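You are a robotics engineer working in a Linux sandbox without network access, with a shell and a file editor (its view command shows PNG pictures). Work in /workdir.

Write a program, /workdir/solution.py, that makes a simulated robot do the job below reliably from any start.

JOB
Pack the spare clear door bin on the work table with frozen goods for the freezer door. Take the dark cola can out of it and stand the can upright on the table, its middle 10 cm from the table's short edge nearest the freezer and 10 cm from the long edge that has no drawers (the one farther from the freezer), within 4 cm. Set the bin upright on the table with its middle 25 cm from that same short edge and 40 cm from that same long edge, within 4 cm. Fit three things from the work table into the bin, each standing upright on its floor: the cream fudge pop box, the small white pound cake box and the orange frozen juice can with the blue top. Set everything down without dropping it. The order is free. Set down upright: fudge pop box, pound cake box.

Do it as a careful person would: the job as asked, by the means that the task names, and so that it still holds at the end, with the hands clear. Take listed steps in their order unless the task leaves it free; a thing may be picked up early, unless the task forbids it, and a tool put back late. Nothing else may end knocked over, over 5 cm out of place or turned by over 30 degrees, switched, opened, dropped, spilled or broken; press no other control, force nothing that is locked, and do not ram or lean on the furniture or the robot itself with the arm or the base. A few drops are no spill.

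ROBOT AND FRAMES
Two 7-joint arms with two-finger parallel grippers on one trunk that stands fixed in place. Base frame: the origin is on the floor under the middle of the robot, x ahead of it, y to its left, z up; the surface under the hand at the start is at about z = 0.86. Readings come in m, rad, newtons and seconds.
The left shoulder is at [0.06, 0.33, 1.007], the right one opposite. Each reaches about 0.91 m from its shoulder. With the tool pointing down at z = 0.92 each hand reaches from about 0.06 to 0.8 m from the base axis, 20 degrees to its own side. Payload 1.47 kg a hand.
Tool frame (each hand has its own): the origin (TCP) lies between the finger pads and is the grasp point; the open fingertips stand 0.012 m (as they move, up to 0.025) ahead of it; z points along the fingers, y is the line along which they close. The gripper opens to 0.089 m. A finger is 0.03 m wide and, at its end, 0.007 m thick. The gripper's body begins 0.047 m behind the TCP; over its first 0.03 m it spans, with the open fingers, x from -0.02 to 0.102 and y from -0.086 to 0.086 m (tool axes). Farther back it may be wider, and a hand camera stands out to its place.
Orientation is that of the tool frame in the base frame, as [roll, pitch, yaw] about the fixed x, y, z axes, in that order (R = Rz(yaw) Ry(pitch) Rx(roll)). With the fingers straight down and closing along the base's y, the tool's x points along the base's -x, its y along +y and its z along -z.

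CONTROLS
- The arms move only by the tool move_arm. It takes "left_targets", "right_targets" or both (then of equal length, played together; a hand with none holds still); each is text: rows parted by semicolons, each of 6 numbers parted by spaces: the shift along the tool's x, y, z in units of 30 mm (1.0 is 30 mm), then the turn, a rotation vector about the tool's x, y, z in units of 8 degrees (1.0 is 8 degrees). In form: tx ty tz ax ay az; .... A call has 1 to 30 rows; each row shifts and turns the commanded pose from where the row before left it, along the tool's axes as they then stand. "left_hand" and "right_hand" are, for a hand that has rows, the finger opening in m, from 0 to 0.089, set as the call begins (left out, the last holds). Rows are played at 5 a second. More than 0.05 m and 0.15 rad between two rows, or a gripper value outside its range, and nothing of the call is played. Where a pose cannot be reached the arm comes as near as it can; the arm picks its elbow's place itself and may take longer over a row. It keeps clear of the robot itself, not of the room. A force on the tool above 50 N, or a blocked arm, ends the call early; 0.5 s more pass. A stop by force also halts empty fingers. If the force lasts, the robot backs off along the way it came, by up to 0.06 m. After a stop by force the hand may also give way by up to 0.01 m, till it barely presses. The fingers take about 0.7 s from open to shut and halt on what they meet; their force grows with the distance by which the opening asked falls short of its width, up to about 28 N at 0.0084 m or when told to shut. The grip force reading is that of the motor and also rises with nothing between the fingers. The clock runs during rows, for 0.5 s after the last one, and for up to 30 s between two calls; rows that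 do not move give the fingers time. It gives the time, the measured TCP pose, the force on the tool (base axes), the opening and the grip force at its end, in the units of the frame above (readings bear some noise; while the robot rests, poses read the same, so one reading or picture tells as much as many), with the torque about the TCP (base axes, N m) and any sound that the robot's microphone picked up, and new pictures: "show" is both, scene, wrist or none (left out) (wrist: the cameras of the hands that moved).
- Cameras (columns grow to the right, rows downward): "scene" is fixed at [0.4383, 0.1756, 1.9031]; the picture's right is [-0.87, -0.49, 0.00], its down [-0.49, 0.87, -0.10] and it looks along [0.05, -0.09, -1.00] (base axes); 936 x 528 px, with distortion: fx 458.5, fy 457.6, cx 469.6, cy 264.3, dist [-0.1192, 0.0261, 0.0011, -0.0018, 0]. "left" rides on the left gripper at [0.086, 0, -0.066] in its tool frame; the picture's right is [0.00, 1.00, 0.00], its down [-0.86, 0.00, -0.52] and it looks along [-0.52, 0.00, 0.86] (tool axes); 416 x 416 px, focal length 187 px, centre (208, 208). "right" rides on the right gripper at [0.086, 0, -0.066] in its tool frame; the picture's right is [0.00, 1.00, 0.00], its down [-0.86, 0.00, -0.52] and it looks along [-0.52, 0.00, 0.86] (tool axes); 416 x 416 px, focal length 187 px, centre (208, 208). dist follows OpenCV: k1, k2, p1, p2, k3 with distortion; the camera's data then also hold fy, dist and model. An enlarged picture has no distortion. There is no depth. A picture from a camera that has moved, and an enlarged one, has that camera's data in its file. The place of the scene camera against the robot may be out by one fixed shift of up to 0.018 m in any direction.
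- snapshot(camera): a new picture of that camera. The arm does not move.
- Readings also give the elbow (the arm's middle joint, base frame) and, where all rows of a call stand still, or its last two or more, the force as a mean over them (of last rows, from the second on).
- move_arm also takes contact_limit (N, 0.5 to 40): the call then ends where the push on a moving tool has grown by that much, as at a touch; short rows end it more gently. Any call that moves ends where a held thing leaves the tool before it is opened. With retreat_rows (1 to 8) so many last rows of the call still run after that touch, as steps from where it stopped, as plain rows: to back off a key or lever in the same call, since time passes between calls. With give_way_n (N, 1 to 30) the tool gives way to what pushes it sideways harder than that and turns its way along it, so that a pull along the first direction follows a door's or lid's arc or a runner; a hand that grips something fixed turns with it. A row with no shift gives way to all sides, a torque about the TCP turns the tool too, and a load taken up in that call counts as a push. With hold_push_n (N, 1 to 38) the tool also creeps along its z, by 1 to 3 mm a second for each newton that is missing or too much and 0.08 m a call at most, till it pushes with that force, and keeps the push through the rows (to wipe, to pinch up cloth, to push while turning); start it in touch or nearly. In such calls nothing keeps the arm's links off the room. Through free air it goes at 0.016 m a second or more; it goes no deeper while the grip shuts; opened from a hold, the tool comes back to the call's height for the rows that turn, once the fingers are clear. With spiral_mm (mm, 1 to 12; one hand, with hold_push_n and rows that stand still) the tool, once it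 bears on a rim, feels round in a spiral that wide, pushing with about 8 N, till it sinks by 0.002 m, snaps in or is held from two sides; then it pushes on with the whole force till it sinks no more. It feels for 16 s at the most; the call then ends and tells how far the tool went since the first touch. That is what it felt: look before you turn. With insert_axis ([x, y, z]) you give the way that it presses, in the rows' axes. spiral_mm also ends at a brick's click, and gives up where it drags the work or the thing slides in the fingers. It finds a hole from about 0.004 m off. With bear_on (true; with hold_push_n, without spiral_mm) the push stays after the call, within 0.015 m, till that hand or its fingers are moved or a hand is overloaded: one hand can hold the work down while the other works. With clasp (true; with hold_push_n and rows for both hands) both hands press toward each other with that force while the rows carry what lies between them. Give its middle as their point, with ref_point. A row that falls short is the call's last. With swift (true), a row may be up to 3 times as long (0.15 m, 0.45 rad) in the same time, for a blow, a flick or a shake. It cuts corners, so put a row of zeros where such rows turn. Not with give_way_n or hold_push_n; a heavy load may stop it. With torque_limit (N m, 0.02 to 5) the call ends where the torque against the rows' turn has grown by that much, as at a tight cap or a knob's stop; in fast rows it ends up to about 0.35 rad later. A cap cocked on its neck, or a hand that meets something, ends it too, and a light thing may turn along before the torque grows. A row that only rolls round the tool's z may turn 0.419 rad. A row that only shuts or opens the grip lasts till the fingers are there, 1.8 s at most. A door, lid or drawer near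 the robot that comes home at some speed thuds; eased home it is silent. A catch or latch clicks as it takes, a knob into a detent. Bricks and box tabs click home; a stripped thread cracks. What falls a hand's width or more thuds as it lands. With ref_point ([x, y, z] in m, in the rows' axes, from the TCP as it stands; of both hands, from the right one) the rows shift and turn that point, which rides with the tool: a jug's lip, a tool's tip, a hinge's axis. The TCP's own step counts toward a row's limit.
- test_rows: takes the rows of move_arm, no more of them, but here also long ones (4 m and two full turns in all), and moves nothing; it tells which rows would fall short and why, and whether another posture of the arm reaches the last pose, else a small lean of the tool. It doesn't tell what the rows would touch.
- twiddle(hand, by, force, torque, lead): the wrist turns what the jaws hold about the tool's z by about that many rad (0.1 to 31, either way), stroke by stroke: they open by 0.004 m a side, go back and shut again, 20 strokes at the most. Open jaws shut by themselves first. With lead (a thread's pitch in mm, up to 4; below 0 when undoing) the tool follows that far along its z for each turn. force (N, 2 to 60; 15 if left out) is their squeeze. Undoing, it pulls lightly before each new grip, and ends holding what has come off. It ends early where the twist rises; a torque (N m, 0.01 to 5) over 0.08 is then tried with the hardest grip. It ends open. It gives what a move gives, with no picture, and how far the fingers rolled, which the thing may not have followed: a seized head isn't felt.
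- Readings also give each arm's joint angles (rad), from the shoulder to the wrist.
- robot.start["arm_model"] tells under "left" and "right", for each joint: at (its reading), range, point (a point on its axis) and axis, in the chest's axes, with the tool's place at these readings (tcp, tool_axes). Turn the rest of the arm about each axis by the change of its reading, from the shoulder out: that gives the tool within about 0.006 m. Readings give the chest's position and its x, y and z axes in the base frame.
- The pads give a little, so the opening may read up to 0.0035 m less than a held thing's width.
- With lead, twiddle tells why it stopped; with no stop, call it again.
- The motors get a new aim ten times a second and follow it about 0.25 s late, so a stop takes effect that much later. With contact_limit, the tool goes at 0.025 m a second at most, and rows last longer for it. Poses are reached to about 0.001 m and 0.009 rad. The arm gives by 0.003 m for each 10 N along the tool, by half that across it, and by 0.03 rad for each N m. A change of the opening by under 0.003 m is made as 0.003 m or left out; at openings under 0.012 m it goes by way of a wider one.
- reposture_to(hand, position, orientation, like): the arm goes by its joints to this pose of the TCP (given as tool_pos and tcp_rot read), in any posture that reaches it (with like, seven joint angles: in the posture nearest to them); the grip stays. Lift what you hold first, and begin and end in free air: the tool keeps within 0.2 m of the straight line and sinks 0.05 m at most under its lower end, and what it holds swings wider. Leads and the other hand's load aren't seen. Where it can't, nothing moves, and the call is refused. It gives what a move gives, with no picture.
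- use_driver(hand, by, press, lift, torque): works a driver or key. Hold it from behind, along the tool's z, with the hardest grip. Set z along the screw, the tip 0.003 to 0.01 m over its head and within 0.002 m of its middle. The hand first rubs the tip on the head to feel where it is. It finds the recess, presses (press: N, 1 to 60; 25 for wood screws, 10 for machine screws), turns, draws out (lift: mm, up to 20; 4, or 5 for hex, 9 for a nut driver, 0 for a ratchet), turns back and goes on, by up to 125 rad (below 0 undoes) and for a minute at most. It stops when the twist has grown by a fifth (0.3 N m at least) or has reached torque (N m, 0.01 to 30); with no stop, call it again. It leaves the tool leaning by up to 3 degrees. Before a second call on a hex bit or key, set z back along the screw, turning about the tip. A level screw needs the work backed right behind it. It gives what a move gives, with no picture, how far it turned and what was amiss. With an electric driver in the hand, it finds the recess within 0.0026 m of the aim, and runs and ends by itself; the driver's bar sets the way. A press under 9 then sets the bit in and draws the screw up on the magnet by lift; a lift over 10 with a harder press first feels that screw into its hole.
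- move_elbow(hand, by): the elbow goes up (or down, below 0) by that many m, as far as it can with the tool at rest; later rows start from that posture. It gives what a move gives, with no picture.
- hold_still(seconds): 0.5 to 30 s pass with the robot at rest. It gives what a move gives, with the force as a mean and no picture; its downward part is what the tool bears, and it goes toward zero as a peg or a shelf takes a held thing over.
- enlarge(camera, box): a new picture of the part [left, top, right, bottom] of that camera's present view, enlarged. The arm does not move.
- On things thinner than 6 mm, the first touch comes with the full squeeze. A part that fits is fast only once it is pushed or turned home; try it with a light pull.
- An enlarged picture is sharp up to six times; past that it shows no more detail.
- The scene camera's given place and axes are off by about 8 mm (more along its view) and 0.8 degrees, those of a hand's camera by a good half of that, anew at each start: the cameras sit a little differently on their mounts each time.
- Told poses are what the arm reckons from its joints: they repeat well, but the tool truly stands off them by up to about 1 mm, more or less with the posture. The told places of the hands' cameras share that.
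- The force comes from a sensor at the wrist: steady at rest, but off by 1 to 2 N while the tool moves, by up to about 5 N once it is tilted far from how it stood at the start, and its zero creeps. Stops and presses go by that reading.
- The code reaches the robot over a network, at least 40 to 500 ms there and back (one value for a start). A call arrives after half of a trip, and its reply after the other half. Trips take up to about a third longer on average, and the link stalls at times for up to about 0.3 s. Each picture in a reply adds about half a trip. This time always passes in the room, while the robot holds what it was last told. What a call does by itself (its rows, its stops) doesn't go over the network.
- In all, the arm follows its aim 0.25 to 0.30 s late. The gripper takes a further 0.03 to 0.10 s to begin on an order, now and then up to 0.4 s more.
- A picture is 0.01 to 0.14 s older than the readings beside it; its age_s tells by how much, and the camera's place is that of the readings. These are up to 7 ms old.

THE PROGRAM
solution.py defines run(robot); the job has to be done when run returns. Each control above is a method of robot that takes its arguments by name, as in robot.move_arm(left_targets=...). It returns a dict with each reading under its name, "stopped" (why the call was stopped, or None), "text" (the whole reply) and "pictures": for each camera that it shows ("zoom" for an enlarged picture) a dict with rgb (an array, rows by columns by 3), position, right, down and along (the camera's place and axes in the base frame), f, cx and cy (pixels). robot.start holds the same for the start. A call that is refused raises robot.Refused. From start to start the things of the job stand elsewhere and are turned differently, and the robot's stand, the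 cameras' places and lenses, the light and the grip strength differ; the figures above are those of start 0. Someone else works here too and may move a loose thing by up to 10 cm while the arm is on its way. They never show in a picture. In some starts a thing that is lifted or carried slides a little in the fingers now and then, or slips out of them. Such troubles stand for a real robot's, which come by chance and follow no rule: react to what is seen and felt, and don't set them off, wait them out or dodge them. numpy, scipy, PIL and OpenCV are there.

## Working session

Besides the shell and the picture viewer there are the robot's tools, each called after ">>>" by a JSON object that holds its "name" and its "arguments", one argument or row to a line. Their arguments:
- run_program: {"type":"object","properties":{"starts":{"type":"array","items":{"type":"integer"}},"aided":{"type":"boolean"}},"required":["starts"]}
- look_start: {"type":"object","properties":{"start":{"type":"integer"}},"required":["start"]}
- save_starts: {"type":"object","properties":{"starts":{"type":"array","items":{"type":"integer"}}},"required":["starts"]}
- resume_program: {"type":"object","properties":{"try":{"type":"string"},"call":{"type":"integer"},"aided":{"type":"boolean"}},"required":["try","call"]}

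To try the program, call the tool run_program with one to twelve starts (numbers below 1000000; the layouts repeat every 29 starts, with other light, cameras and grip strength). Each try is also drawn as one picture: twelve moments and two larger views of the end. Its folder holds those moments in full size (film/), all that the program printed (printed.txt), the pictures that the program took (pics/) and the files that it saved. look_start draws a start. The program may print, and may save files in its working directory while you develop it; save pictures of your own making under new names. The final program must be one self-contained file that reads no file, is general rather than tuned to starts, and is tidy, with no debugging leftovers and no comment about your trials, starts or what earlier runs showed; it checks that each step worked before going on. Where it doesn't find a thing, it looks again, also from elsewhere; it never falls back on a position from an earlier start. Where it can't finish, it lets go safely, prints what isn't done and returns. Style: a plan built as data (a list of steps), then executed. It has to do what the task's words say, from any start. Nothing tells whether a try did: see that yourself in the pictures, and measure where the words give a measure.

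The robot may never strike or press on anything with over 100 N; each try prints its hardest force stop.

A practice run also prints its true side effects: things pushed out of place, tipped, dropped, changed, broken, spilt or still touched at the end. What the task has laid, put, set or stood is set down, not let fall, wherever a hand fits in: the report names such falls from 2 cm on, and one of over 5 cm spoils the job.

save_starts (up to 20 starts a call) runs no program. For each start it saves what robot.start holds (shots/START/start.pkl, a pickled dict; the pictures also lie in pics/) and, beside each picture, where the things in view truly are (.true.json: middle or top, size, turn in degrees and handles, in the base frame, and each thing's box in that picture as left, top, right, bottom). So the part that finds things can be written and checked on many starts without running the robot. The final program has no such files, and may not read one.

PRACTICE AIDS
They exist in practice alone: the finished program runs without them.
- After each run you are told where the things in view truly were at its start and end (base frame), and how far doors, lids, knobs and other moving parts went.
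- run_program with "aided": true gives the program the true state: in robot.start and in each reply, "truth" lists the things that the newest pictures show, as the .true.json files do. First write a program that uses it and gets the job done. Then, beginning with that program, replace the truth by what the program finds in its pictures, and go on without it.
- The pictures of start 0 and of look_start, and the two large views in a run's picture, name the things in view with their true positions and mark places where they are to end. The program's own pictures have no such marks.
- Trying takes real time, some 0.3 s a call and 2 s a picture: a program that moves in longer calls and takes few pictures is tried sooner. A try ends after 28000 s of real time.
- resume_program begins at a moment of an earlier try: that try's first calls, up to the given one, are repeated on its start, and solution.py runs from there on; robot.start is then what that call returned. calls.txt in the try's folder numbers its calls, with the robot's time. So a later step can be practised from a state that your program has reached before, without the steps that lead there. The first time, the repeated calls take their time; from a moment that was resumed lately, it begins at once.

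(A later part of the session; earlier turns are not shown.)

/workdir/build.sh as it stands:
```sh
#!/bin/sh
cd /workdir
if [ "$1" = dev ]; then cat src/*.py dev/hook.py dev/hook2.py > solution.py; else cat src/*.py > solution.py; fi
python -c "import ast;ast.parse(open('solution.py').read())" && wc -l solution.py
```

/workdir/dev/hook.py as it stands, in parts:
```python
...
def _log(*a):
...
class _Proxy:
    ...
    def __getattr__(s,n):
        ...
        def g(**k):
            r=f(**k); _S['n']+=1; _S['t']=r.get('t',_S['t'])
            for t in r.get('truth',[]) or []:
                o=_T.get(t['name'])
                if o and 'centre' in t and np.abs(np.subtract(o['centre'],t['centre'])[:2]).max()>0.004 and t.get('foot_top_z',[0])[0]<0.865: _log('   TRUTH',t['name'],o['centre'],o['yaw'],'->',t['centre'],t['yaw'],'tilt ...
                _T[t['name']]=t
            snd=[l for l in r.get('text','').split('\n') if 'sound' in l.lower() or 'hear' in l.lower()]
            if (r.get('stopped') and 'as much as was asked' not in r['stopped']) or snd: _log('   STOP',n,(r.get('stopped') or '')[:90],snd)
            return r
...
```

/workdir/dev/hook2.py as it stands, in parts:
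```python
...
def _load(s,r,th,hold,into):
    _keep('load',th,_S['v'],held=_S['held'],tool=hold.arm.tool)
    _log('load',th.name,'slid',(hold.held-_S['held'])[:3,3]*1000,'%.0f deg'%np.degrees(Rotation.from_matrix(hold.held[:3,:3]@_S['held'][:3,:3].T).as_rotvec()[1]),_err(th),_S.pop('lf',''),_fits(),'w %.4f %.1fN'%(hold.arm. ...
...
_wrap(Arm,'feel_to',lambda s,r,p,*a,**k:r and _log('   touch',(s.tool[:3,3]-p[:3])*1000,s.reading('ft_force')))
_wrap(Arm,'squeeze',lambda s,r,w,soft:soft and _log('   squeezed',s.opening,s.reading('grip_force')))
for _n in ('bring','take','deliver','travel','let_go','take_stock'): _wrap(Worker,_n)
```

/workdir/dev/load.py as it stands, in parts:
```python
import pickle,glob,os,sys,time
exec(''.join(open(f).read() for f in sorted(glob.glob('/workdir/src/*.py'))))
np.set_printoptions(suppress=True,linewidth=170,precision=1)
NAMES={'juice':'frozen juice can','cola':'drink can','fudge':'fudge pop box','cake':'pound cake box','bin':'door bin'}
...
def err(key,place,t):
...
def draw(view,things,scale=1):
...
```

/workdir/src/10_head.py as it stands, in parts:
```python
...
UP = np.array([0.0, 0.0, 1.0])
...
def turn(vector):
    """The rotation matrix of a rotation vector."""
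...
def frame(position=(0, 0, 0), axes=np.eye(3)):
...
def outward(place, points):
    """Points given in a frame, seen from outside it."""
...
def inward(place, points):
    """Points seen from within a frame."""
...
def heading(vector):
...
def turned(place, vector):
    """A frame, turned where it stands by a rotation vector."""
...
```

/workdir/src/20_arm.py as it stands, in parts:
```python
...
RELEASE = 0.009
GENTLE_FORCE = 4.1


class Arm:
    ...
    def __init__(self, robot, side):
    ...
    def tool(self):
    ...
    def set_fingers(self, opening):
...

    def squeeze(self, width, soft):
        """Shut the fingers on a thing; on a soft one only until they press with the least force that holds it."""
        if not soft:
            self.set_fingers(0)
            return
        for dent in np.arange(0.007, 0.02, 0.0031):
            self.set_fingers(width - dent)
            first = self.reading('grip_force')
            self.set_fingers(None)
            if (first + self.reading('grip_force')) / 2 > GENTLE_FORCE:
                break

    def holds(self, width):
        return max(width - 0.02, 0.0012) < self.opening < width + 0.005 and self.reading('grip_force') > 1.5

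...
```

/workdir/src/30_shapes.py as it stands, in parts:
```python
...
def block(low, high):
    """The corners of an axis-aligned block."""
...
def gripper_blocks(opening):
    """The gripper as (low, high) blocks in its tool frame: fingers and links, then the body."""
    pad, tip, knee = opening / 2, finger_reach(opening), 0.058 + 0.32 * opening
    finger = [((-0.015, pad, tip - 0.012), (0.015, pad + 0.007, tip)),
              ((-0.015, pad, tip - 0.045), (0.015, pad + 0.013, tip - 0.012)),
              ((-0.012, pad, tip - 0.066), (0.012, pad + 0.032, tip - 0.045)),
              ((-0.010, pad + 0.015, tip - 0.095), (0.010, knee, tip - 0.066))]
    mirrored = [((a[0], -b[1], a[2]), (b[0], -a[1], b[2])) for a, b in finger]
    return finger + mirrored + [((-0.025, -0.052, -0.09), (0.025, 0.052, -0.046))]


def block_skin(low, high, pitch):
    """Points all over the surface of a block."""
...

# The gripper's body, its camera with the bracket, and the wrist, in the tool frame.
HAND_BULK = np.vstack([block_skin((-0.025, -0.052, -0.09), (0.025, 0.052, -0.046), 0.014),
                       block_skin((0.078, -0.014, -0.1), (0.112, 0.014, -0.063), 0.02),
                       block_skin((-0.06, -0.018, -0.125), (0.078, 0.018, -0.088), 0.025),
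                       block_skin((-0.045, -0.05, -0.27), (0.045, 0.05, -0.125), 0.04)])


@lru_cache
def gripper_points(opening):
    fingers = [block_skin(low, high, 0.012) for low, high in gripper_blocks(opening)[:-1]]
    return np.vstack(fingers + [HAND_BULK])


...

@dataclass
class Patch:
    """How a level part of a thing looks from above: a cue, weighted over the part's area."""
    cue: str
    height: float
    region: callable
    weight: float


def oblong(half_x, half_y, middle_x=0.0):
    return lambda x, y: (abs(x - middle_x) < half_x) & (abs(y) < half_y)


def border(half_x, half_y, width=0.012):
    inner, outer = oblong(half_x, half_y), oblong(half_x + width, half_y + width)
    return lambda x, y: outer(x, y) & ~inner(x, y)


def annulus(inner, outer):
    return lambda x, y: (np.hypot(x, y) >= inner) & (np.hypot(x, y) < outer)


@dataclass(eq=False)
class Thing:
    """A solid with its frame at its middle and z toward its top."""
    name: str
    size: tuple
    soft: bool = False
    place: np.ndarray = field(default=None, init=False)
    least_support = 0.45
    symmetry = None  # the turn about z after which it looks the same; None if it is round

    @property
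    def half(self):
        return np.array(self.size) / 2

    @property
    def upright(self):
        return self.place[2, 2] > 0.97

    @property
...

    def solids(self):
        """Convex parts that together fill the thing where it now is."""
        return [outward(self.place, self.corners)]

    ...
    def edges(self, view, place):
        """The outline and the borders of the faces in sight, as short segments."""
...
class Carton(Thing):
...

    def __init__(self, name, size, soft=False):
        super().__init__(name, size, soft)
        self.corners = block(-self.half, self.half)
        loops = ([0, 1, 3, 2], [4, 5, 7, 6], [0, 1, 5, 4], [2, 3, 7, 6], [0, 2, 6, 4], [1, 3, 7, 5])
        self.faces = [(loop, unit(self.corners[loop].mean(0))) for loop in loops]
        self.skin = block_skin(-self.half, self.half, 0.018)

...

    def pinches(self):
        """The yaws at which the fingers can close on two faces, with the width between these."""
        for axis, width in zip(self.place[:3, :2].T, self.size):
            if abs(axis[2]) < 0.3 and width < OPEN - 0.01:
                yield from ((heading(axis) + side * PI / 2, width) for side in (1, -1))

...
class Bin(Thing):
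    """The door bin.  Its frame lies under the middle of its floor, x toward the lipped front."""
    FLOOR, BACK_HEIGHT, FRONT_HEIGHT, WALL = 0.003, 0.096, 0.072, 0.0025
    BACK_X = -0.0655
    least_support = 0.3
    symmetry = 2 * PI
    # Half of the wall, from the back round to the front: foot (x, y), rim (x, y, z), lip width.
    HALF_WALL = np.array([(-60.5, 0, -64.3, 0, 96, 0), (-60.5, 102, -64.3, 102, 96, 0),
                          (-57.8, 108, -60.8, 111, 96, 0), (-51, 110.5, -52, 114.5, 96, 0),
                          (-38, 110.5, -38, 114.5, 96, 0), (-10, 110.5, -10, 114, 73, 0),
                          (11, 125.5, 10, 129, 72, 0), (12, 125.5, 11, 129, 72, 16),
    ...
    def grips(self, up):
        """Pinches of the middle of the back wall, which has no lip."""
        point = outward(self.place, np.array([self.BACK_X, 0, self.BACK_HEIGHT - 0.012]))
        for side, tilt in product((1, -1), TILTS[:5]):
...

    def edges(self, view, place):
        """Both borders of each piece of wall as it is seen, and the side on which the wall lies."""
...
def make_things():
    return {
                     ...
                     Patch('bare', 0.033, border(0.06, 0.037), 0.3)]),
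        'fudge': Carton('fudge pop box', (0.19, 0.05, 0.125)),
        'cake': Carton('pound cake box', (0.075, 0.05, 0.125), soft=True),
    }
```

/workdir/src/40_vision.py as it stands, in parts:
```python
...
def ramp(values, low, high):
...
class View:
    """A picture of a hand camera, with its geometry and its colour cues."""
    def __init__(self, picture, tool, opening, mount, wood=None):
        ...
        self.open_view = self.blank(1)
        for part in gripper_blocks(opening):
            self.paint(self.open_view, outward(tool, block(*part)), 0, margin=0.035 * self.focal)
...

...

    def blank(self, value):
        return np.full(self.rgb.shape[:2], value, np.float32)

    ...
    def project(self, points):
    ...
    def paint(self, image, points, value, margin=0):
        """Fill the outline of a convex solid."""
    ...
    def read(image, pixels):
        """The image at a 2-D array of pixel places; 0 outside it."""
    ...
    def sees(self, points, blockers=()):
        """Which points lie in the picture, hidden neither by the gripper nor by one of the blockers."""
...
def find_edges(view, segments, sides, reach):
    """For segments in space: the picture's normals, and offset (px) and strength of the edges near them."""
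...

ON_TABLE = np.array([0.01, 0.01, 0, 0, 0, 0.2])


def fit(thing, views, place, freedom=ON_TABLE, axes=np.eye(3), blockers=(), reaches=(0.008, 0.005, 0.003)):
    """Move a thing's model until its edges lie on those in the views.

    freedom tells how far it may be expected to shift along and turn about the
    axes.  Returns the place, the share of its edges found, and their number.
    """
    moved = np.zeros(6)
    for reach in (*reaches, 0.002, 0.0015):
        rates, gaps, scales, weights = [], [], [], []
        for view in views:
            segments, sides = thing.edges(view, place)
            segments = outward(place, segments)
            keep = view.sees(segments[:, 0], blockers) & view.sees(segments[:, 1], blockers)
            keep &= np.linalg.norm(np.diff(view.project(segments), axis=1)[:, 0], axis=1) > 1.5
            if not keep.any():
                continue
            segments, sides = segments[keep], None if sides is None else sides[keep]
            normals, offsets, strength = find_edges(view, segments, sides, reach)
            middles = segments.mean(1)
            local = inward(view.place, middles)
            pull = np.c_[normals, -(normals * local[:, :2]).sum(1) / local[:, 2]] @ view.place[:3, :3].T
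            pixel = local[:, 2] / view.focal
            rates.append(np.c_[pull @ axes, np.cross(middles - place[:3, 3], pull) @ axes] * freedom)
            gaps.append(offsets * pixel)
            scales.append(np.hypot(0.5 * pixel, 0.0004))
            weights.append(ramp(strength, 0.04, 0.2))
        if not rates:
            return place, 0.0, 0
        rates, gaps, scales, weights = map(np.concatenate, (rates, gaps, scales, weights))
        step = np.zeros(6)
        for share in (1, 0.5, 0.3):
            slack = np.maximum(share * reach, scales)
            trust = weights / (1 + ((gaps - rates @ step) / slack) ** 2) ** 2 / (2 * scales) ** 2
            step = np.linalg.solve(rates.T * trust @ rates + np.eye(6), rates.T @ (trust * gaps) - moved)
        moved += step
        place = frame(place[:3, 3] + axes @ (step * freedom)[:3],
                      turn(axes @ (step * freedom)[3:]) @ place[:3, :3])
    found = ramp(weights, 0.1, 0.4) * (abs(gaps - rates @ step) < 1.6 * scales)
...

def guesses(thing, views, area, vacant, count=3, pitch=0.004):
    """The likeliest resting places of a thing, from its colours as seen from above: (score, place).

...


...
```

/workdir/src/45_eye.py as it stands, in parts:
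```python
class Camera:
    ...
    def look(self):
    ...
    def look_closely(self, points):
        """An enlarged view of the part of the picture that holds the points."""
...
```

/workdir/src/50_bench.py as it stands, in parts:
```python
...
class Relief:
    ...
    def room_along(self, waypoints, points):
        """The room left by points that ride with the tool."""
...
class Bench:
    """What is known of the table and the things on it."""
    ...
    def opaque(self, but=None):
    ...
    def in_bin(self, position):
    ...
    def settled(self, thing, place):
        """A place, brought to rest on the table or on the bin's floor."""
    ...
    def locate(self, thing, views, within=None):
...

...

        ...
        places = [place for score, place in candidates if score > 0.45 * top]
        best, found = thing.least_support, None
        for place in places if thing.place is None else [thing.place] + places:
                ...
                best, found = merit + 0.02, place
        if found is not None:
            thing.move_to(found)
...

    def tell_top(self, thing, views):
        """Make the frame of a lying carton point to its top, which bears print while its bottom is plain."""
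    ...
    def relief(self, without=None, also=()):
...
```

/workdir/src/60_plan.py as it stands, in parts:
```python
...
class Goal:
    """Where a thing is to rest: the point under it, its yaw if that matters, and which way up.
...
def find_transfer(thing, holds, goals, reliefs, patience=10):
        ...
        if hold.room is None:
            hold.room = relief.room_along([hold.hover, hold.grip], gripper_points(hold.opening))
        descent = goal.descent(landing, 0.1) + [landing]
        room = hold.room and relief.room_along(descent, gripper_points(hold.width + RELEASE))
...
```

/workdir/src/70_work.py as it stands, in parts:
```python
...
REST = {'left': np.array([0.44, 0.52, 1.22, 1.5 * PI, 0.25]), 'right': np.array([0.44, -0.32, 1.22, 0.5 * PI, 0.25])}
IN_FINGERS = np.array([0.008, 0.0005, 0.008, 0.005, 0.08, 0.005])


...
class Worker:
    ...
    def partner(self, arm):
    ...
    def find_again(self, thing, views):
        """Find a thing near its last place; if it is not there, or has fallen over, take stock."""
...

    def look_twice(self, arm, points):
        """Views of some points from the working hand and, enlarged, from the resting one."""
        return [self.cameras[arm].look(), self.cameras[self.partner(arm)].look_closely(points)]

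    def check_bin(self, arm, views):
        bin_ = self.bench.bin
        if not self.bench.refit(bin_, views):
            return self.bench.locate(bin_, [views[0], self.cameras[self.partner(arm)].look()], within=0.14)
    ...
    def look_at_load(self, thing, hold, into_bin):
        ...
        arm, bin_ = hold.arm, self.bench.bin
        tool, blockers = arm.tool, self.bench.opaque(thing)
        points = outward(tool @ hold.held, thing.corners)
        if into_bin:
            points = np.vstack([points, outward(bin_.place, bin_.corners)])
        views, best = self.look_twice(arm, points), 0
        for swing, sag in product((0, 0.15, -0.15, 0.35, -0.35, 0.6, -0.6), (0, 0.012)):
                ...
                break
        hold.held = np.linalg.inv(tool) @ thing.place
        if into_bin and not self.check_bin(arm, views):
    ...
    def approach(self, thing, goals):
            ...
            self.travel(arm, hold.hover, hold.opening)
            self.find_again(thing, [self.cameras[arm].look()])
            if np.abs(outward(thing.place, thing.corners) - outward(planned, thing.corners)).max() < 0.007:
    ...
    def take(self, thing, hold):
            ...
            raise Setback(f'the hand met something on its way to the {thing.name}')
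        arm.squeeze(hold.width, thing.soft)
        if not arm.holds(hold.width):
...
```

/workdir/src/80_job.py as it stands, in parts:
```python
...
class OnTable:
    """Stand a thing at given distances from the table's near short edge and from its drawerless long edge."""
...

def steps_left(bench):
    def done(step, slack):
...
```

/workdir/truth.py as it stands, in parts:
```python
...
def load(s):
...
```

```bash
cd /workdir && cat > dev/show.py <<'E'
# usage: show.py run:n[:tag] ...   draws the model after the recorded step and the truth
exec(open('/workdir/dev/load.py').read())
rows=[]
for a in sys.argv[1:]:
    run,n,*tag=a.split(':'); V=pickle.load(open(glob.glob('runs/%s/views.pkl'%run)[0],'rb'))
    r=[r for r in V if r['n']==int(n) and (not tag or r['tag']==tag[0])][-1]
    T=make_things(); k=[k for k,t in T.items() if t.name==r['name']][0]
    ims=[]
    for v in r['views'][:2]:
        v=View(*v); im=draw(v,[(T[k],r['places'][k])],400/v.rgb.shape[0]); ims.append(im[:400,:400])
    rows.append(np.hstack(ims))
cv2.imwrite('/tmp/show.png',np.hstack(rows))
E
python dev/show.py 018_start1:130:load 018_start5:141:load
```

```text
(no output)
```

View /tmp/show.png

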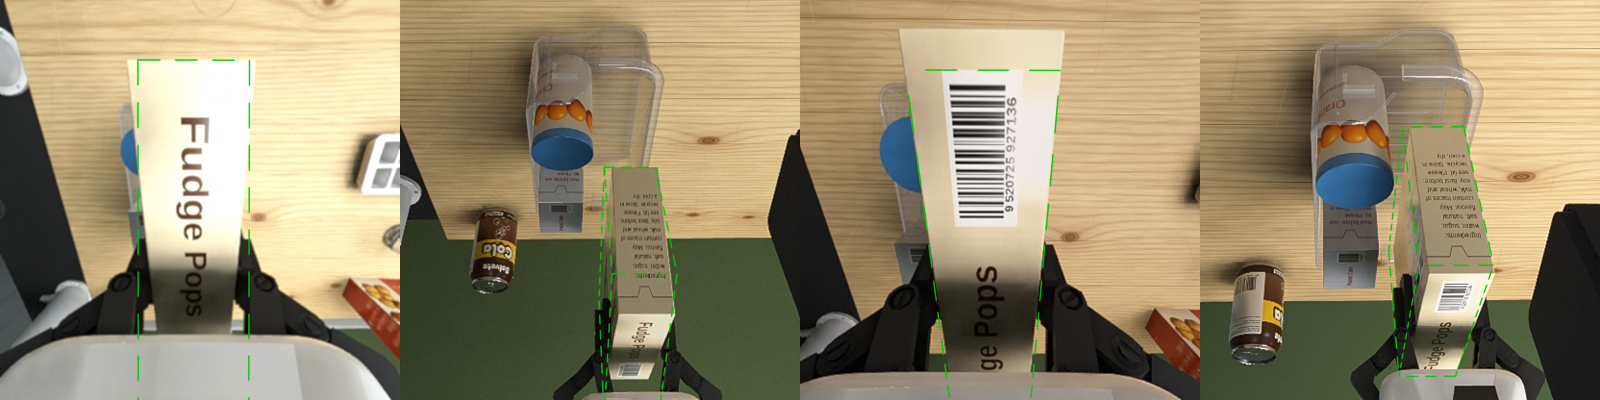

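```bash
cd /workdir && cat > solution.py <<'E'
import numpy as np
def run(robot):
    z='0 0 0 0 0 0'
    def rd(tag,n=8):
        R=[robot.move_arm(right_targets=z) for _ in range(n)]
        w=[r['right_gripper_width'] for r in R]; f=[r['right_grip_force'] for r in R]
        print(tag,'w %.4f sd %.4f f %.1f sd %.1f'%(np.mean(w),np.std(w),np.mean(f),np.std(f)))
    for a in (0.052,0.048,0.0449):
        r=robot.move_arm(right_targets=z,right_hand=a); print(r['stopped'],r['right_gripper_width'],r['right_grip_force']); rd(a)
    robot.move_arm(right_targets='0 0 -0.5 0 0 0;0 0 -0.5 0 0 0;0 0 -0.5 0 0 0')
    r=robot.move_arm(right_targets='0 0.8 0 0 0 0;0 0.8 0 0 0 0;0 -0.8 0 0 0 0;0 -0.8 0 0 0 0',show='wrist'); rd('up')
    print(r['right_ft_force'],r['right_torque'],[t['centre'] for t in r['truth'] if 'fudge' in t['name']])
    r=robot.move_arm(right_targets=';'.join(['0 0 0.15 0 0 0']*12),contact_limit=3); print(r['right_tool_pos'])
    robot.move_arm(right_targets=z,right_hand=0.08)
    robot.move_arm(right_targets='0 0 -1 0 0 0;0 0 -1 0 0 0')
E
sed -n '134,138p' runs/018_start5/calls.txt
```

```text
134 241.7 s snapshot
135 243.1 s move_arm
136 247.3 s move_arm
137 249.1 s move_arm
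138 250.4 s move_arm
```

>>> {"name": "resume_program", "arguments": {
  "try": "018_start5",
  "call": 136,
  "aided": true
}}

```text
start 5: the program ran to its end; ended at 285 s after 40 calls; force stops 0; side effects: none; picture: runs/019_start5/film.png
truly, at the start (base frame, m): drink can middle [0.649, 0.15, 0.921], turned 90.0 degrees; work table top [0.95, 0.15, 0.86], turned 90.0 degrees; door bin middle [0.651, 0.15, 0.908], turned 90.0 degrees; fudge pop box middle [0.618, -0.142, 0.922], turned 138.0 degrees; spare door bin top [0.649, 0.15, 0.863], turned 90.0 degrees; pound cake box middle [0.866, 0.454, 0.922], turned 51.0 degrees; frozen juice can middle [0.716, 0.436, 0.915], turned -97.0 degrees
truly, at the end (base frame, m): drink can middle [0.355, -0.151, 0.917], turned 91.0 degrees; work table top [0.95, 0.15, 0.86], turned 90.0 degrees; door bin middle [0.502, 0.145, 0.908], turned 90.0 degrees; fudge pop box middle [0.618, -0.142, 0.922], turned 138.0 degrees; spare door bin top [0.5, 0.145, 0.863], turned 90.0 degrees; pound cake box middle [0.467, 0.092, 0.926], turned 90.0 degrees; frozen juice can middle [0.469, 0.204, 0.919], turned -98.0 degrees; chicken bite box middle [0.929, -0.14, 0.995], turned 176.0 degrees; lid middle [0.97, 0.01, 1.07], turned 90.0 degrees; water bottle middle [0.97, 0.01, 0.966], turned 90.0 degrees
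None 0.0519 0.1
0.052 w 0.0519 sd 0.0000 f 0.1 sd 0.1
None 0.0491 2.6
0.048 w 0.0491 sd 0.0000 f 2.7 sd 0.3
None 0.0476 10.8
0.0449 w 0.0476 sd 0.0000 f 10.4 sd 0.3
up w 0.0476 sd 0.0000 f 10.2 sd 0.3
[0.0, -0.2, -5.8] [0.05, -0.01, -0.01] [[0.624, -0.148, 0.966]]
[0.6175, -0.141, 0.9657]
```

```bash
cd /workdir && cat > dev/sub.py <<'E'
def sub(p,a,b,n=1):
    p='/workdir/src/'+p+'.py' if '/' not in p else p
    s=open(p).read(); assert s.count(a)>=1,(p,a); s=s.replace(a,b) if n==0 else s.replace(a,b,n); open(p,'w').write(s)
def between(p,a,b,new):
    p='/workdir/src/'+p+'.py' if '/' not in p else p
    s=open(p).read(); i=s.index(a); j=s.index(b,i) if b else len(s); open(p,'w').write(s[:i]+new+s[j:])
E
cat > dev/loads.py <<'E'
# offline test of the in-hand fit on all recorded loads
exec(open('/workdir/dev/load.py').read())
class O: pass
out=[]
for f in sorted(sum([glob.glob('runs/%s/views.pkl'%a) for a in sys.argv[1:]],[])):
    for r in pickle.load(open(f,'rb')):
        if r['tag']!='load': continue
        b=Bench()
        for k,p in r['places'].items(): b.things[k].place=p
        k=[k for k,t in b.things.items() if t.name==r['name']][0]; th=b.things[k]
        views=[View(*v) for v in r['views']]; views[1].hide_hand(r['tool'],r['views'][0][2])
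        t=r['truth'][NAMES[k]]; e0=err(k,r['tool']@r['held'],t)
        sup=fit(th,views,r['tool']@r['held'],IN_FINGERS,r['tool'][:3,:3],b.opaque(th))[1:]
        th.place=r['tool']@r['held']; b.locate_held(th,views,r['tool']); e=err(k,th.place,t)
        tl=np.degrees(np.arccos(min(1,th.place[2,2])))
        out.append((k,np.linalg.norm(e[:2]),abs(e[2]),abs(tl-t['tilt']),sup[0]))
        if np.abs(e[:3]).max()>3.5 or abs(tl-t['tilt'])>2.5: print(f[5:-10],r['n'],k,'prior',e0[:3],'now',e[:3],'tilt %.0f/%s'%(tl,t['tilt']),'%.2f/%d'%sup)
for k in NAMES:
    a=np.array([o[1:] for o in out if o[0]==k])
    if len(a): print(k,len(a),'median',np.median(a,0).round(2).tolist(),'min sup %.2f'%a[:,3].min())
E
python - <<'E'
exec(open('/workdir/dev/sub.py').read())
between('40_vision','ON_TABLE = ','def guesses','''ON_TABLE = np.array([0.01, 0.01, 0, 0, 0, 0.2])
IN_FINGERS = np.array([0.006, 0.0005, 0.006, 0.005, 0.06, 0.005])
VIEW_PLAY = 0.0007


def fit(thing, views, place, freedom=ON_TABLE, axes=np.eye(3), blockers=()):
    """Move a thing's model until its edges lie on those in the views.

    freedom tells how far it may be expected to shift along and turn about the
    axes; each view may also be a little out of place.  Returns the place, the
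    share of its edges found, and their number.
    """
    moved = np.zeros(6 + 3 * len(views))
    for reach in (0.008, 0.005, 0.003, 0.002, 0.0015):
        rates, gaps, scales, weights = [], [], [], []
        for view, play, pick in zip(views, moved[6:].reshape(-1, 3), np.eye(len(views))):
            segments, sides = thing.edges(view, place)
            segments = outward(place, segments) + VIEW_PLAY * play
            keep = view.sees(segments[:, 0], blockers) & view.sees(segments[:, 1], blockers)
            keep &= np.linalg.norm(np.diff(view.project(segments), axis=1)[:, 0], axis=1) > 1.5
            if not keep.any():
                continue
            segments, sides = segments[keep], None if sides is None else sides[keep]
            normals, offsets, strength = find_edges(view, segments, sides, reach)
            middles = segments.mean(1)
            local = inward(view.place, middles)
            pull = np.c_[normals, -(normals * local[:, :2]).sum(1) / local[:, 2]] @ view.place[:3, :3].T
            twist, pixel = np.cross(middles - place[:3, 3], pull), local[:, 2] / view.focal
            rates.append(np.c_[np.c_[pull @ axes, twist @ axes] * freedom, np.kron(pick, pull) * VIEW_PLAY])
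            gaps.append(offsets * pixel)
            scales.append(np.hypot(0.5 * pixel, 0.0004))
            weights.append(ramp(strength, 0.04, 0.2))
        if not rates:
            return place, 0.0, 0
        rates, gaps, scales, weights = map(np.concatenate, (rates, gaps, scales, weights))
        step = np.zeros_like(moved)
        for share in (1, 0.5, 0.3):
            slack = np.maximum(share * reach, scales)
            trust = weights / (1 + ((gaps - rates @ step) / slack) ** 2) ** 2 / (2 * scales) ** 2
            step = np.linalg.solve(rates.T * trust @ rates + np.eye(len(step)), rates.T @ (trust * gaps) - moved)
        moved += step
        shift, spin = (step[:6] * freedom).reshape(2, 3) @ axes.T
        place = turned(frame(shift) @ place, spin)
    found = ramp(weights, 0.1, 0.4) * (abs(gaps - rates @ step) < 1.6 * scales)
    return place, found.mean(), len(found)


''')
sub('70_work',"IN_FINGERS = np.array([0.008, 0.0005, 0.008, 0.005, 0.08, 0.005])\n","")
sub('40_vision','''    def blank(self, value):''','''    def hide_hand(self, tool, opening):
        """Leave out what the other hand may hide."""
        for part in gripper_blocks(opening) + HAND_BLOCKS:
            self.paint(self.open_view, outward(tool, block(*part)), 0, margin=1)

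    def blank(self, value):''')
between('30_shapes',"# The gripper's body, its camera","@lru_cache",'''# The gripper's body, its camera with the bracket, and the wrist, in the tool frame.
HAND_BLOCKS = [((-0.025, -0.052, -0.09), (0.025, 0.052, -0.046)), ((0.078, -0.014, -0.1), (0.112, 0.014, -0.063)),
               ((-0.06, -0.018, -0.125), (0.078, 0.018, -0.088)), ((-0.045, -0.05, -0.27), (0.045, 0.05, -0.125))]
HAND_BULK = np.vstack([block_skin(*part, pitch) for part, pitch in zip(HAND_BLOCKS, (0.014, 0.02, 0.025, 0.04))])


''')
sub('30_shapes',"    return finger + mirrored + [((-0.025, -0.052, -0.09), (0.025, 0.052, -0.046))]","    return finger + mirrored")
sub('30_shapes',"The gripper as (low, high) blocks in its tool frame: fingers and links, then the body.","The fingers and their links as (low, high) blocks in the tool frame.")
sub('30_shapes',"gripper_blocks(opening)[:-1]]","gripper_blocks(opening)]")
sub('40_vision',"for part in gripper_blocks(opening):","for part in gripper_blocks(opening) + HAND_BLOCKS[:1]:")
for p in ('30_shapes','40_vision'): sub(p,"gripper_blocks","finger_blocks",0)
sub('50_bench','''    def tell_top(''','''    def locate_held(self, thing, views, tool):
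        """See whether a held thing has swung or sunk in the fingers."""
        held, best = np.linalg.inv(tool) @ thing.place, 0
        for swing, sag in product((0, 0.15, -0.15, 0.35, -0.35, 0.6, -0.6), (0, 0.012)):
            start = frame(-sag * UP) @ tool @ frame(axes=turn([0, swing, 0])) @ held
            place, support, _ = fit(thing, views, start, IN_FINGERS, tool[:3, :3], self.opaque(thing))
            if support > best + 0.06:
                best, thing.place = support, place
            if best > 1.5 * thing.least_support:
                break

    def tell_top(''')
E
python dev/loads.py '01[78]*'
```

```text
017_start0 98 cake prior [ 0.6 -0.8  0.4] now [ 0.4 -0.8  3.7] tilt 0/0 0.47/31
017_start0 118 fudge prior [-0.  -0.4  1.7] now [0.1 4.6 3.3] tilt 5/1 0.23/32
018_start1 130 fudge prior [-0.2 -0.   0.8] now [ -0.3   3.6 -12.9] tilt 0/0 0.25/40
018_start1 134 fudge prior [ 0.3 -9.1  5.9] now [ 0.6 11.   7.5] tilt 17/17 0.27/24
018_start1 138 fudge prior [ 5.8 14.1  3.9] now [  7.   17.7 -16.5] tilt 5/0 0.28/25
018_start1 142 fudge prior [  5.7  15.3 -17.1] now [  1.3   4.6 -15.5] tilt 3/2 0.52/31
018_start1 146 fudge prior [  6.   15.6 -18.8] now [  1.6   4.6 -18.5] tilt 4/3 0.46/43
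018_start1 150 fudge prior [  2.8   6.1 -16.6] now [  2.5   5.8 -16. ] tilt 1/0 0.68/25
018_start1 165 fudge prior [ 0.4 -1.6  0.5] now [ 0.6 14.7  7. ] tilt 22/0 0.23/35
018_start4 203 juice prior [-10.1  -3.2  -7.3] now [-6.3 -3.2 -7.8] tilt 8/18 0.31/61
018_start4 207 juice prior [ -3.   -2.6 -11.6] now [ -4.6  -2.5 -21.9] tilt 3/8 0.12/57
018_start4 212 juice prior [  1.6  -2.6 -12.6] now [  1.7  -2.6 -14.4] tilt 0/4 0.23/54
018_start5 55 bin prior [ 0.3 -0.3 -0.2] now [ 0.   4.4 -1.4] tilt 1/1 0.43/106
018_start5 141 fudge prior [-0.9  1.4  0.5] now [-0.8 -4.   4.5] tilt 9/0 0.25/41
juice 10 median [1.59, 0.75, 0.54, 0.87] min sup 0.12
cola 5 median [0.95, 0.56, 0.8, 0.71] min sup 0.65
fudge 9 median [4.84, 12.88, 1.2, 0.27] min sup 0.23
cake 8 median [1.45, 0.87, 0.46, 0.5] min sup 0.42
bin 5 median [1.05, 1.44, 0.42, 0.47] min sup 0.38
```

```bash
cd /workdir && cat > /tmp/s.py <<'E'
exec(open('/workdir/dev/load.py').read())
rows=[]
for run,n in (('017_start0',118),('017_start0',98)):
    r=[r for r in pickle.load(open('runs/%s/views.pkl'%run,'rb')) if r['n']==n and r['tag']=='load'][0]
    th=[t for t in make_things().values() if t.name==r['name']][0]; pl=r['tool']@r['held']
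    for v in r['views']:
        v=View(*v); rows.append(draw(v,[(th,pl)],400/v.rgb.shape[0])[:400,:400])
        seg=outward(pl,th.edges(v,pl)[0]); keep=v.sees(seg[:,0])&v.sees(seg[:,1]); seg=seg[keep]
        nn,off,st=find_edges(v,seg,None,0.003); d=inward(v.place,seg.mean(1))[:,2]
        print(len(seg),'f %.0f'%v.focal,(off*d/v.focal*1000)[:24],(st*10)[:24])
cv2.imwrite('/tmp/show.png',np.hstack(rows))
E
python /tmp/s.py
```

```text
7 f 187 [-3.1 -1.2  0.1  0.2 -0.1  0.1  0.3] [2.8 0.1 0.2 0.2 1.3 2.  0.8]
60 f 556 [ 3.   3.3 -1.9  0.6  0.6 -2.8  2.2  1.  -0.2 -0.2 -2.6 -2.6  0.3 -1.8 -1.3  2.1  2.4 -0.7 -2.5  1.2  2.5  2.6  0.2  2.6] [6.  2.6 0.2 1.7 0.5 5.8 5.4 5.9 3.2 1.9 8.5 8.6 3.7 0.8 0.6 6.1 1.4 0.5 5.7 0.2 1.  1.2 0.3 1.1]
12 f 187 [ 0.4 -0.5  0.1  0.3  0.4  0.5  0.3  0.1  3.8  3.1  2.1 -1.6] [0.4 0.9 0.8 0.7 2.8 3.7 2.4 1.7 0.7 0.5 0.3 0.2]
31 f 672 [-1.5 -1.4 -1.3 -1.5 -1.4 -1.9 -0.6  0.1  3.2  3.2  1.3 -2.7  2.4 -0.5 -0.5 -0.6 -1.2 -0.3 -0.3 -0.3 -0.1 -0.   0.1  0.1] [1.9 2.6 3.1 2.7 3.6 2.9 1.9 0.6 0.9 2.3 3.6 5.3 2.5 4.4 4.3 5.  0.4 2.3 5.5 3.  7.  5.1 4.4 3.7]
```

View /tmp/show.png

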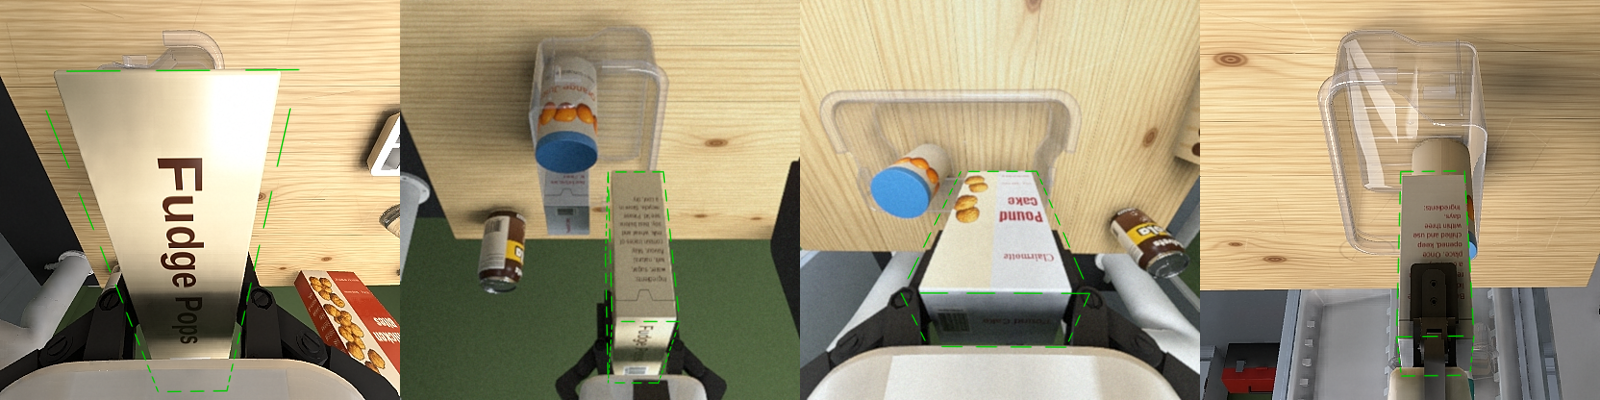

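```bash
cd /workdir && python - <<'E'
exec(open('/workdir/dev/sub.py').read())
sub('30_shapes',"    soft: bool = False\n","")
sub('30_shapes','''    def solids(self):
        """Convex parts''','''    def bite(self, width):
        """The opening to ask of fingers that meet it at a given width."""
        return 0.0

    def pinched(self, tool, opening):
        """Its shape between the fingers."""
        return self

    def solids(self):
        """Convex parts''')
sub('30_shapes','''    def __init__(self, name, size, soft=False):
        super().__init__(name, size, soft)
''','''    def __init__(self, name, size, give):
        """give: the share of its width by which a safe but sure grip squeezes it."""
        super().__init__(name, size)
        self.give = give
''')
sub('30_shapes','''    def pinches(self):
        """The yaws at which''','''    def bite(self, width):
        return width * (1 - self.give) - 0.0015

    def pinched(self, tool, opening):
        size = np.array(self.size)
        size[np.abs(tool[:3, 1] @ self.place[:3, :3]).argmax()] = opening + 0.0005
        return Carton(self.name, size, self.give)

    def pinches(self):
        """The yaws at which''')
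sub('30_shapes',"(0.19, 0.05, 0.125)),","(0.19, 0.05, 0.125), give=0.068),")
sub('30_shapes',"soft=True","give=0.165")
sub('50_bench',"def locate_held(self, thing, views, tool):","def locate_held(self, thing, views, tool, opening):")
sub('50_bench',"        held, best = np.linalg.inv(tool) @ thing.place, 0\n","        held, shape, best = np.linalg.inv(tool) @ thing.place, thing.pinched(tool, opening), 0\n")
sub('50_bench',"fit(thing, views, start, IN_FINGERS","fit(shape, views, start, IN_FINGERS")
between('20_arm',"    def squeeze(","    def holds(",'''    def squeeze(self, opening):
        """Shut the fingers and give them time to settle."""
        self.set_fingers(opening)
        self.play([self.aim] * 3, opening)

''')
sub('10_head',"GENTLE_FORCE = 4.1\n","") if 'GENTLE' in open('/workdir/src/10_head.py').read() else sub('20_arm',"GENTLE_FORCE = 4.1\n","")
sub('70_work',"arm.squeeze(hold.width, thing.soft)","arm.squeeze(thing.bite(hold.width))")
sub('dev/loads.py',"sup=fit(th,views","th.place=r['tool']@r['held']; op=r['views'][0][2]; sup=fit(th.pinched(r['tool'],op),views")
sub('dev/loads.py',"views,r['tool']);","views,r['tool'],op);")
E
python dev/loads.py '01[78]*'
```

```text
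018_start1 138 fudge prior [ 5.8 14.1  3.9] now [ 4.3 10.6  0. ] tilt 1/0 0.54/22
018_start1 142 fudge prior [  5.7  15.3 -17.1] now [  5.4  14.4 -14.8] tilt 6/2 0.26/27
018_start1 146 fudge prior [  6.   15.6 -18.8] now [ 10.1  25.1 -16.5] tilt 9/3 0.22/40
018_start4 203 juice prior [-10.1  -3.2  -7.3] now [-6.3 -3.2 -7.8] tilt 8/18 0.31/61
018_start4 207 juice prior [ -3.   -2.6 -11.6] now [ -4.6  -2.5 -21.9] tilt 3/8 0.12/57
018_start4 212 juice prior [  1.6  -2.6 -12.6] now [  1.7  -2.6 -14.4] tilt 0/4 0.23/54
018_start5 55 bin prior [ 0.3 -0.3 -0.2] now [ 0.   4.4 -1.4] tilt 1/1 0.43/106
juice 10 median [1.59, 0.75, 0.54, 0.87] min sup 0.12
cola 5 median [0.95, 0.56, 0.8, 0.71] min sup 0.65
fudge 9 median [1.17, 0.48, 0.63, 0.54] min sup 0.22
cake 8 median [1.14, 0.51, 0.24, 0.86] min sup 0.79
bin 5 median [1.05, 1.44, 0.42, 0.47] min sup 0.38
```

```bash
cd /workdir && python - <<'E'
exec(open('/workdir/dev/sub.py').read())
sub('50_bench',"thing.pinched(tool, opening), 0\n","thing.pinched(tool, opening), 0.2\n")
between('70_work',"    def look_twice(","    def check_bin(",'''    def look_twice(self, arm, points):
        """Views of some points from the working hand and, enlarged, from the resting one."""
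        views = [self.cameras[arm].look(), self.cameras[self.partner(arm)].look_closely(points)]
        views[1].hide_hand(arm.tool, arm.opening)
        return views

''')
between('70_work',"        views, best = self.look_twice(arm, points), 0","        hold.held = np.linalg.inv(tool)",'''        views = self.look_twice(arm, points)
        thing.place = tool @ hold.held
        self.bench.locate_held(thing, views, tool, arm.opening)
''')
sub('70_work',"        tool, blockers = arm.tool, self.bench.opaque(thing)\n","        tool = arm.tool\n")
sub('70_work',"self.find_again(thing, [self.cameras[arm].look()])","self.find_again(thing, self.look_twice(arm, outward(thing.place, thing.corners)))")
sub('60_plan','''            hold.room = relief.room_along([hold.hover, hold.grip], gripper_points(hold.opening))
''','''            closing = np.vstack([gripper_points(gap) for gap in np.linspace(hold.width, hold.opening, 3)])
            hold.room = min(relief.room_along([hold.hover, hold.grip], gripper_points(hold.opening)),
                            relief.room_along([hold.grip], closing))
''')
between('50_bench',"        best, found = thing.least_support, None","        if found is not None:",'''        best, found = 0, None
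        for place in places if thing.place is None else [thing.place] + places:
            place, support, count = fit(thing, views, self.settled(thing, place), blockers=solids)
            merit = support * count / (count + 8)
            unmoved = thing.place is not None and np.linalg.norm((place - thing.place)[:3, 3]) < 0.005
            if merit > max(best, thing.least_support * (0.7 if unmoved else 1)):
                best, found = merit + 0.02, place
''')
sub('dev/hook.py',"            for t in r.get('truth',[]) or []:","""            if 'left_elbow' in r: open('joints.txt','a').write('%d %s '%(_S['n'],n)+' | '.join(str(np.round(np.r_[r[a+'_tool_pos'],r[a+'_elbow'],r[a+'_joint angles']],2).tolist()) for a in ('left','right'))+'\\n')
            for t in r.get('truth',[]) or []:""")
sub('dev/hook2.py',"lambda s,r,w,soft:soft and _log(","lambda s,r,w:w and _log(")
sub('dev/hook2.py',"'load',th,_S['v'],held","'load',th,_S['v'],held")
between('80_job',"@dataclass\nclass InBin","def steps_left",'''@dataclass
class InBin:
    """Stand a thing on the bin's floor, its long side along the bin.

    along: its place along the bin.  share: how much of the free depth before
    the back wall, or before the things named in behind, it leaves at its back.
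    play: how far off it may end, across and along the bin.
    """
    key: str
    along: tuple
    share: float
    play: tuple
    lead: float
    lead_height: float = 0.015
    behind: tuple = ()
    gap = 0.0

    def across(self, bench):
        back, front = Bin.INNER_WALLS
        for thing in (bench.things[key] for key in self.behind):
            if thing.place is not None and bench.in_bin(thing.place[:3, 3]):
                back = max(back, inward(bench.bin.place, outward(thing.place, thing.corners))[:, 0].max())
        depth = bench.things[self.key].size[1]
        return back + depth / 2 + self.share * (front - back - depth)

    def goals(self, bench):
        place = bench.bin.place
        yaw = heading(place[:3, 1]) if bench.things[self.key].symmetry else None
        return [Goal(outward(place, np.array([self.across(bench), along, Bin.FLOOR])), yaw,
                     lead=self.lead * place[:3, 0], lead_height=self.lead_height, most_tilt=0.45)
                for along in self.along]

    def done(self, bench, slack):
        thing = bench.things[self.key]
        off = np.abs(inward(bench.bin.place, thing.place[:3, 3])[:2] - (self.across(bench), self.along[0]))
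        return thing.upright and bench.in_bin(thing.place[:3, 3]) and (slack or (off < self.play).all())


# The can and the cake go along the back wall, with room for a finger between them; the long box fills the front.
PLAN = [OnTable('cola', (0.10, 0.10)),
        OnTable('bin', (0.25, 0.40)),
        InBin('juice', along=(0.058,), share=-0.025, play=(0.0075, 0.012), lead=0.018),
        InBin('cake', along=(-0.054,), share=0.07, play=(0.011, 0.01), lead=0.012),
        InBin('fudge', along=(0.004, 0.008, 0, 0.012, -0.004), share=0.5, play=(0.03, 0.04), lead=0.005,
              lead_height=0.085, behind=('juice', 'cake'))]


''')
sub('30_shapes',"    BACK_X = -0.0655\n","    INNER_WALLS = (-0.064, 0.059)\n")
sub('30_shapes',"np.array([self.BACK_X, 0, self.BACK_HEIGHT - 0.012])","np.array([self.INNER_WALLS[0] - self.WALL / 2, 0, self.BACK_HEIGHT - 0.012])")
E
./build.sh dev
```

```text
1692 solution.py
```

>>> {"name": "run_program", "arguments": {
  "starts": [6],
  "aided": true
}}

```text
start 6: the program ran to its end; ended at 336 s after 183 calls; force stops 0; side effects: none; picture: runs/020_start6/film.png
truly, at the start (base frame, m): drink can middle [0.56, 0.033, 0.921], turned 90.0 degrees; work table top [0.9, 0.1, 0.86], turned 90.0 degrees; door bin middle [0.562, 0.033, 0.908], turned 90.0 degrees; fudge pop box middle [0.53, -0.241, 0.922], turned -10.0 degrees; spare door bin top [0.56, 0.033, 0.863], turned 90.0 degrees; pound cake box middle [0.684, 0.34, 0.922], turned 19.0 degrees; frozen juice can middle [0.627, 0.296, 0.891], turned -164.0 degrees
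truly, at the end (base frame, m): drink can middle [0.304, -0.198, 0.917], turned 91.0 degrees; work table top [0.9, 0.1, 0.86], turned 90.0 degrees; door bin middle [0.452, 0.099, 0.908], turned 90.0 degrees; fudge pop box middle [0.481, 0.104, 0.926], turned -89.0 degrees; spare door bin top [0.45, 0.099, 0.863], turned 90.0 degrees; pound cake box middle [0.416, 0.044, 0.926], turned 90.0 degrees; frozen juice can middle [0.418, 0.156, 0.919], turned 123.0 degrees
truly, parts that move: cloth drawer slides from 0 (shut) to 360 (open) mm: -0 at the start, -0 to -0 on the way, -0 at the end
```

```bash
cd /workdir && python - <<'E'
import re,numpy as np
last=None
for l in open('runs/020_start6/joints.txt'):
    n,c,rest=l.split(' ',2); L,R=[np.array(eval(x)) for x in rest.split('|')]
    if last is None or np.abs(L[3:6]-last).max()>0.07: print(n,c[:6],L[:3],'elb',L[3:6],L[6:]); last=L[3:6]
E
grep -h "freezer" shots/*/pics/*.true.json -l | head -2; python - <<'E'
import json,glob
seen={}
for f in glob.glob('/workdir/shots/*/pics/*.true.json'):
    d=json.load(open(f))
    for t in (d if isinstance(d,list) else d.get('things',[])):
        if 'freez' in t['name'] or 'door' in t['name'] and 'bin' not in t['name']: seen.setdefault(t['name'],set()).add(str({k:v for k,v in t.items() if k not in('box','name')})[:200])
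for k,v in seen.items(): print(k,len(v),list(v)[:3])
E
```

```text
1 move_e [0.34 0.19 1.14] elb [-0.01  0.41  1.29] [ 0.73 -0.53 -0.18  2.03 -0.09  1.63 -2.58]
3 repost [0.4  0.33 1.22] elb [0.01 0.33 1.3 ] [ 0.01 -0.33 -0.    1.64 -0.    1.84  0.01]
7 move_a [0.48 0.22 1.22] elb [0.13 0.31 1.3 ] [-0.01  0.07  0.45  1.23 -0.28  1.95  1.92]
9 move_a [0.58 0.3  1.22] elb [0.04 0.33 1.3 ] [-0.01 -0.26  0.07  1.83 -0.02  0.97  0.07]
11 move_a [0.36 0.33 1.22] elb [-0.12  0.32  1.24] [-0.03 -0.85  0.01  2.14  0.02  1.39 -0.02]
13 move_a [0.46 0.42 1.22] elb [0.09 0.36 1.3 ] [ 0.44 -0.06 -0.77  1.36  0.21  1.9  -1.84]
49 move_a [0.49 0.03 1.01] elb [0.14 0.27 1.29] [ 0.65  0.16 -0.05  1.73  0.01  1.25 -0.98]
60 move_a [0.39 0.1  0.97] elb [0.05 0.35 1.3 ] [ 0.71 -0.24 -0.1   2.28 -0.02  1.1  -0.95]
73 move_a [0.68 0.34 1.03] elb [0.27 0.3  1.22] [ 0.22  0.6  -0.39  1.05  0.22  1.54  0.22]
81 move_a [0.5  0.41 0.98] elb [0.09 0.35 1.3 ] [ 0.3  -0.09 -0.47  2.09 -0.04  1.14  0.24]
94 move_a [0.64 0.26 0.97] elb [0.29 0.23 1.17] [ 0.46  0.82 -0.25  0.91 -0.35  1.8  -0.98]
102 move_a [0.37 0.33 0.96] elb [-0.09  0.43  1.24] [ 0.34 -0.75 -0.88  2.74  0.45  0.97 -1.82]
115 move_a [0.38 0.32 1.02] elb [-0.04  0.28  1.28] [-0.3  -0.56  0.27  2.38  0.15  1.31 -0.1 ]
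126 move_a [0.44 0.16 1.07] elb [0.04 0.3  1.3 ] [-0.22 -0.26  0.57  1.97  0.14  1.39  0.31]
157 move_a [0.44 0.52 1.22] elb [0.12 0.37 1.3 ] [-0.45  0.07 -0.17  1.22  0.24  1.99  1.04]
```

```bash
cd /workdir && cat > solution.py <<'E'
def run(robot):
    r=robot.start; print([k for k in r if k in('arm_model','chest position')])
    def p(r): print(r['left_tool_pos'],r['left_tcp_rot'],r['left_elbow'],r['left_joint angles'])
    p(r); p(robot.move_elbow(hand='left',by=0.2))
E
```

```text
(no output)
```

>>> {"name": "resume_program", "arguments": {
  "try": "018_start6",
  "call": 97
}}

```text
start 6: the program ran to its end; ended at 194 s after 1 calls; force stops 0; side effects: none; picture: runs/021_start6/film.png
truly, at the start (base frame, m): drink can middle [0.56, 0.033, 0.921], turned 90.0 degrees; work table top [0.9, 0.1, 0.86], turned 90.0 degrees; door bin middle [0.562, 0.033, 0.908], turned 90.0 degrees; fudge pop box middle [0.53, -0.241, 0.922], turned -10.0 degrees; spare door bin top [0.56, 0.033, 0.863], turned 90.0 degrees; pound cake box middle [0.684, 0.34, 0.922], turned 19.0 degrees; frozen juice can middle [0.627, 0.296, 0.891], turned -164.0 degrees
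truly, at the end (base frame, m): drink can middle [0.304, -0.198, 0.917], turned 90.0 degrees; work table top [0.9, 0.1, 0.86], turned 90.0 degrees; door bin middle [0.456, 0.099, 0.908], turned 90.0 degrees; fudge pop box middle [0.53, -0.241, 0.922], turned -10.0 degrees; spare door bin top [0.453, 0.099, 0.863], turned 90.0 degrees; pound cake box middle [0.501, 0.411, 0.922], turned 22.0 degrees; frozen juice can middle [0.626, 0.295, 0.892], turned -163.0 degrees
['chest position', 'arm_model']
[0.3746, 0.3425, 1.2193] [-3.135, -0.424, -0.221] [-0.075, 0.477, 1.2279] [0.73, -0.895, -0.38, 2.068, -0.382, 1.497, 0.145]
[0.3743, 0.3429, 1.2193] [-3.133, -0.424, -0.221] [-0.107, 0.3389, 1.254] [0.026, -0.771, -0.084, 2.087, 0.044, 1.412, -0.265]
```

```bash
cd /workdir && python - <<'E'
import cv2,numpy as np,pickle
ims=[]
for s in (4,1,6):
    p=pickle.load(open('shots/%d/start.pkl'%s,'rb'))['pictures']['scene']
    im=p['rgb'][...,::-1].copy(); R=np.array([p['right'],p['down'],p['along']]); K=np.array([[p['f'],0,p['cx']],[0,p.get('fy',p['f']),p['cy']],[0,0,1]])
    def pr(P): return cv2.projectPoints(np.array(P,float)-p['position'],cv2.Rodrigues(R)[0],np.zeros(3),K,np.array(p.get('dist',[0]*5),float))[0][:,0]
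    for x,c in ((0.0,(0,0,255)),(0.1,(0,255,0)),(0.2,(255,0,0))):
        cv2.polylines(im,[pr([(x,0.55,z) for z in np.linspace(0.1,1.5,15)]).astype(np.int32)],False,c,1)
    c=pr([(0.1,0.55,0.9)])[0].astype(int); x0=np.clip(c[0]-200,0,im.shape[1]-400); y0=np.clip(c[1]-200,0,im.shape[0]-400)
    ims.append(im[y0:y0+400,x0:x0+400]); print(p['position'])
cv2.imwrite('/tmp/show.png',np.hstack(ims))
E
```

```text
[ 0.905  -0.0102  2.1633]
[ 0.6589 -0.042   1.8923]
[0.5363 0.1006 1.8604]
```

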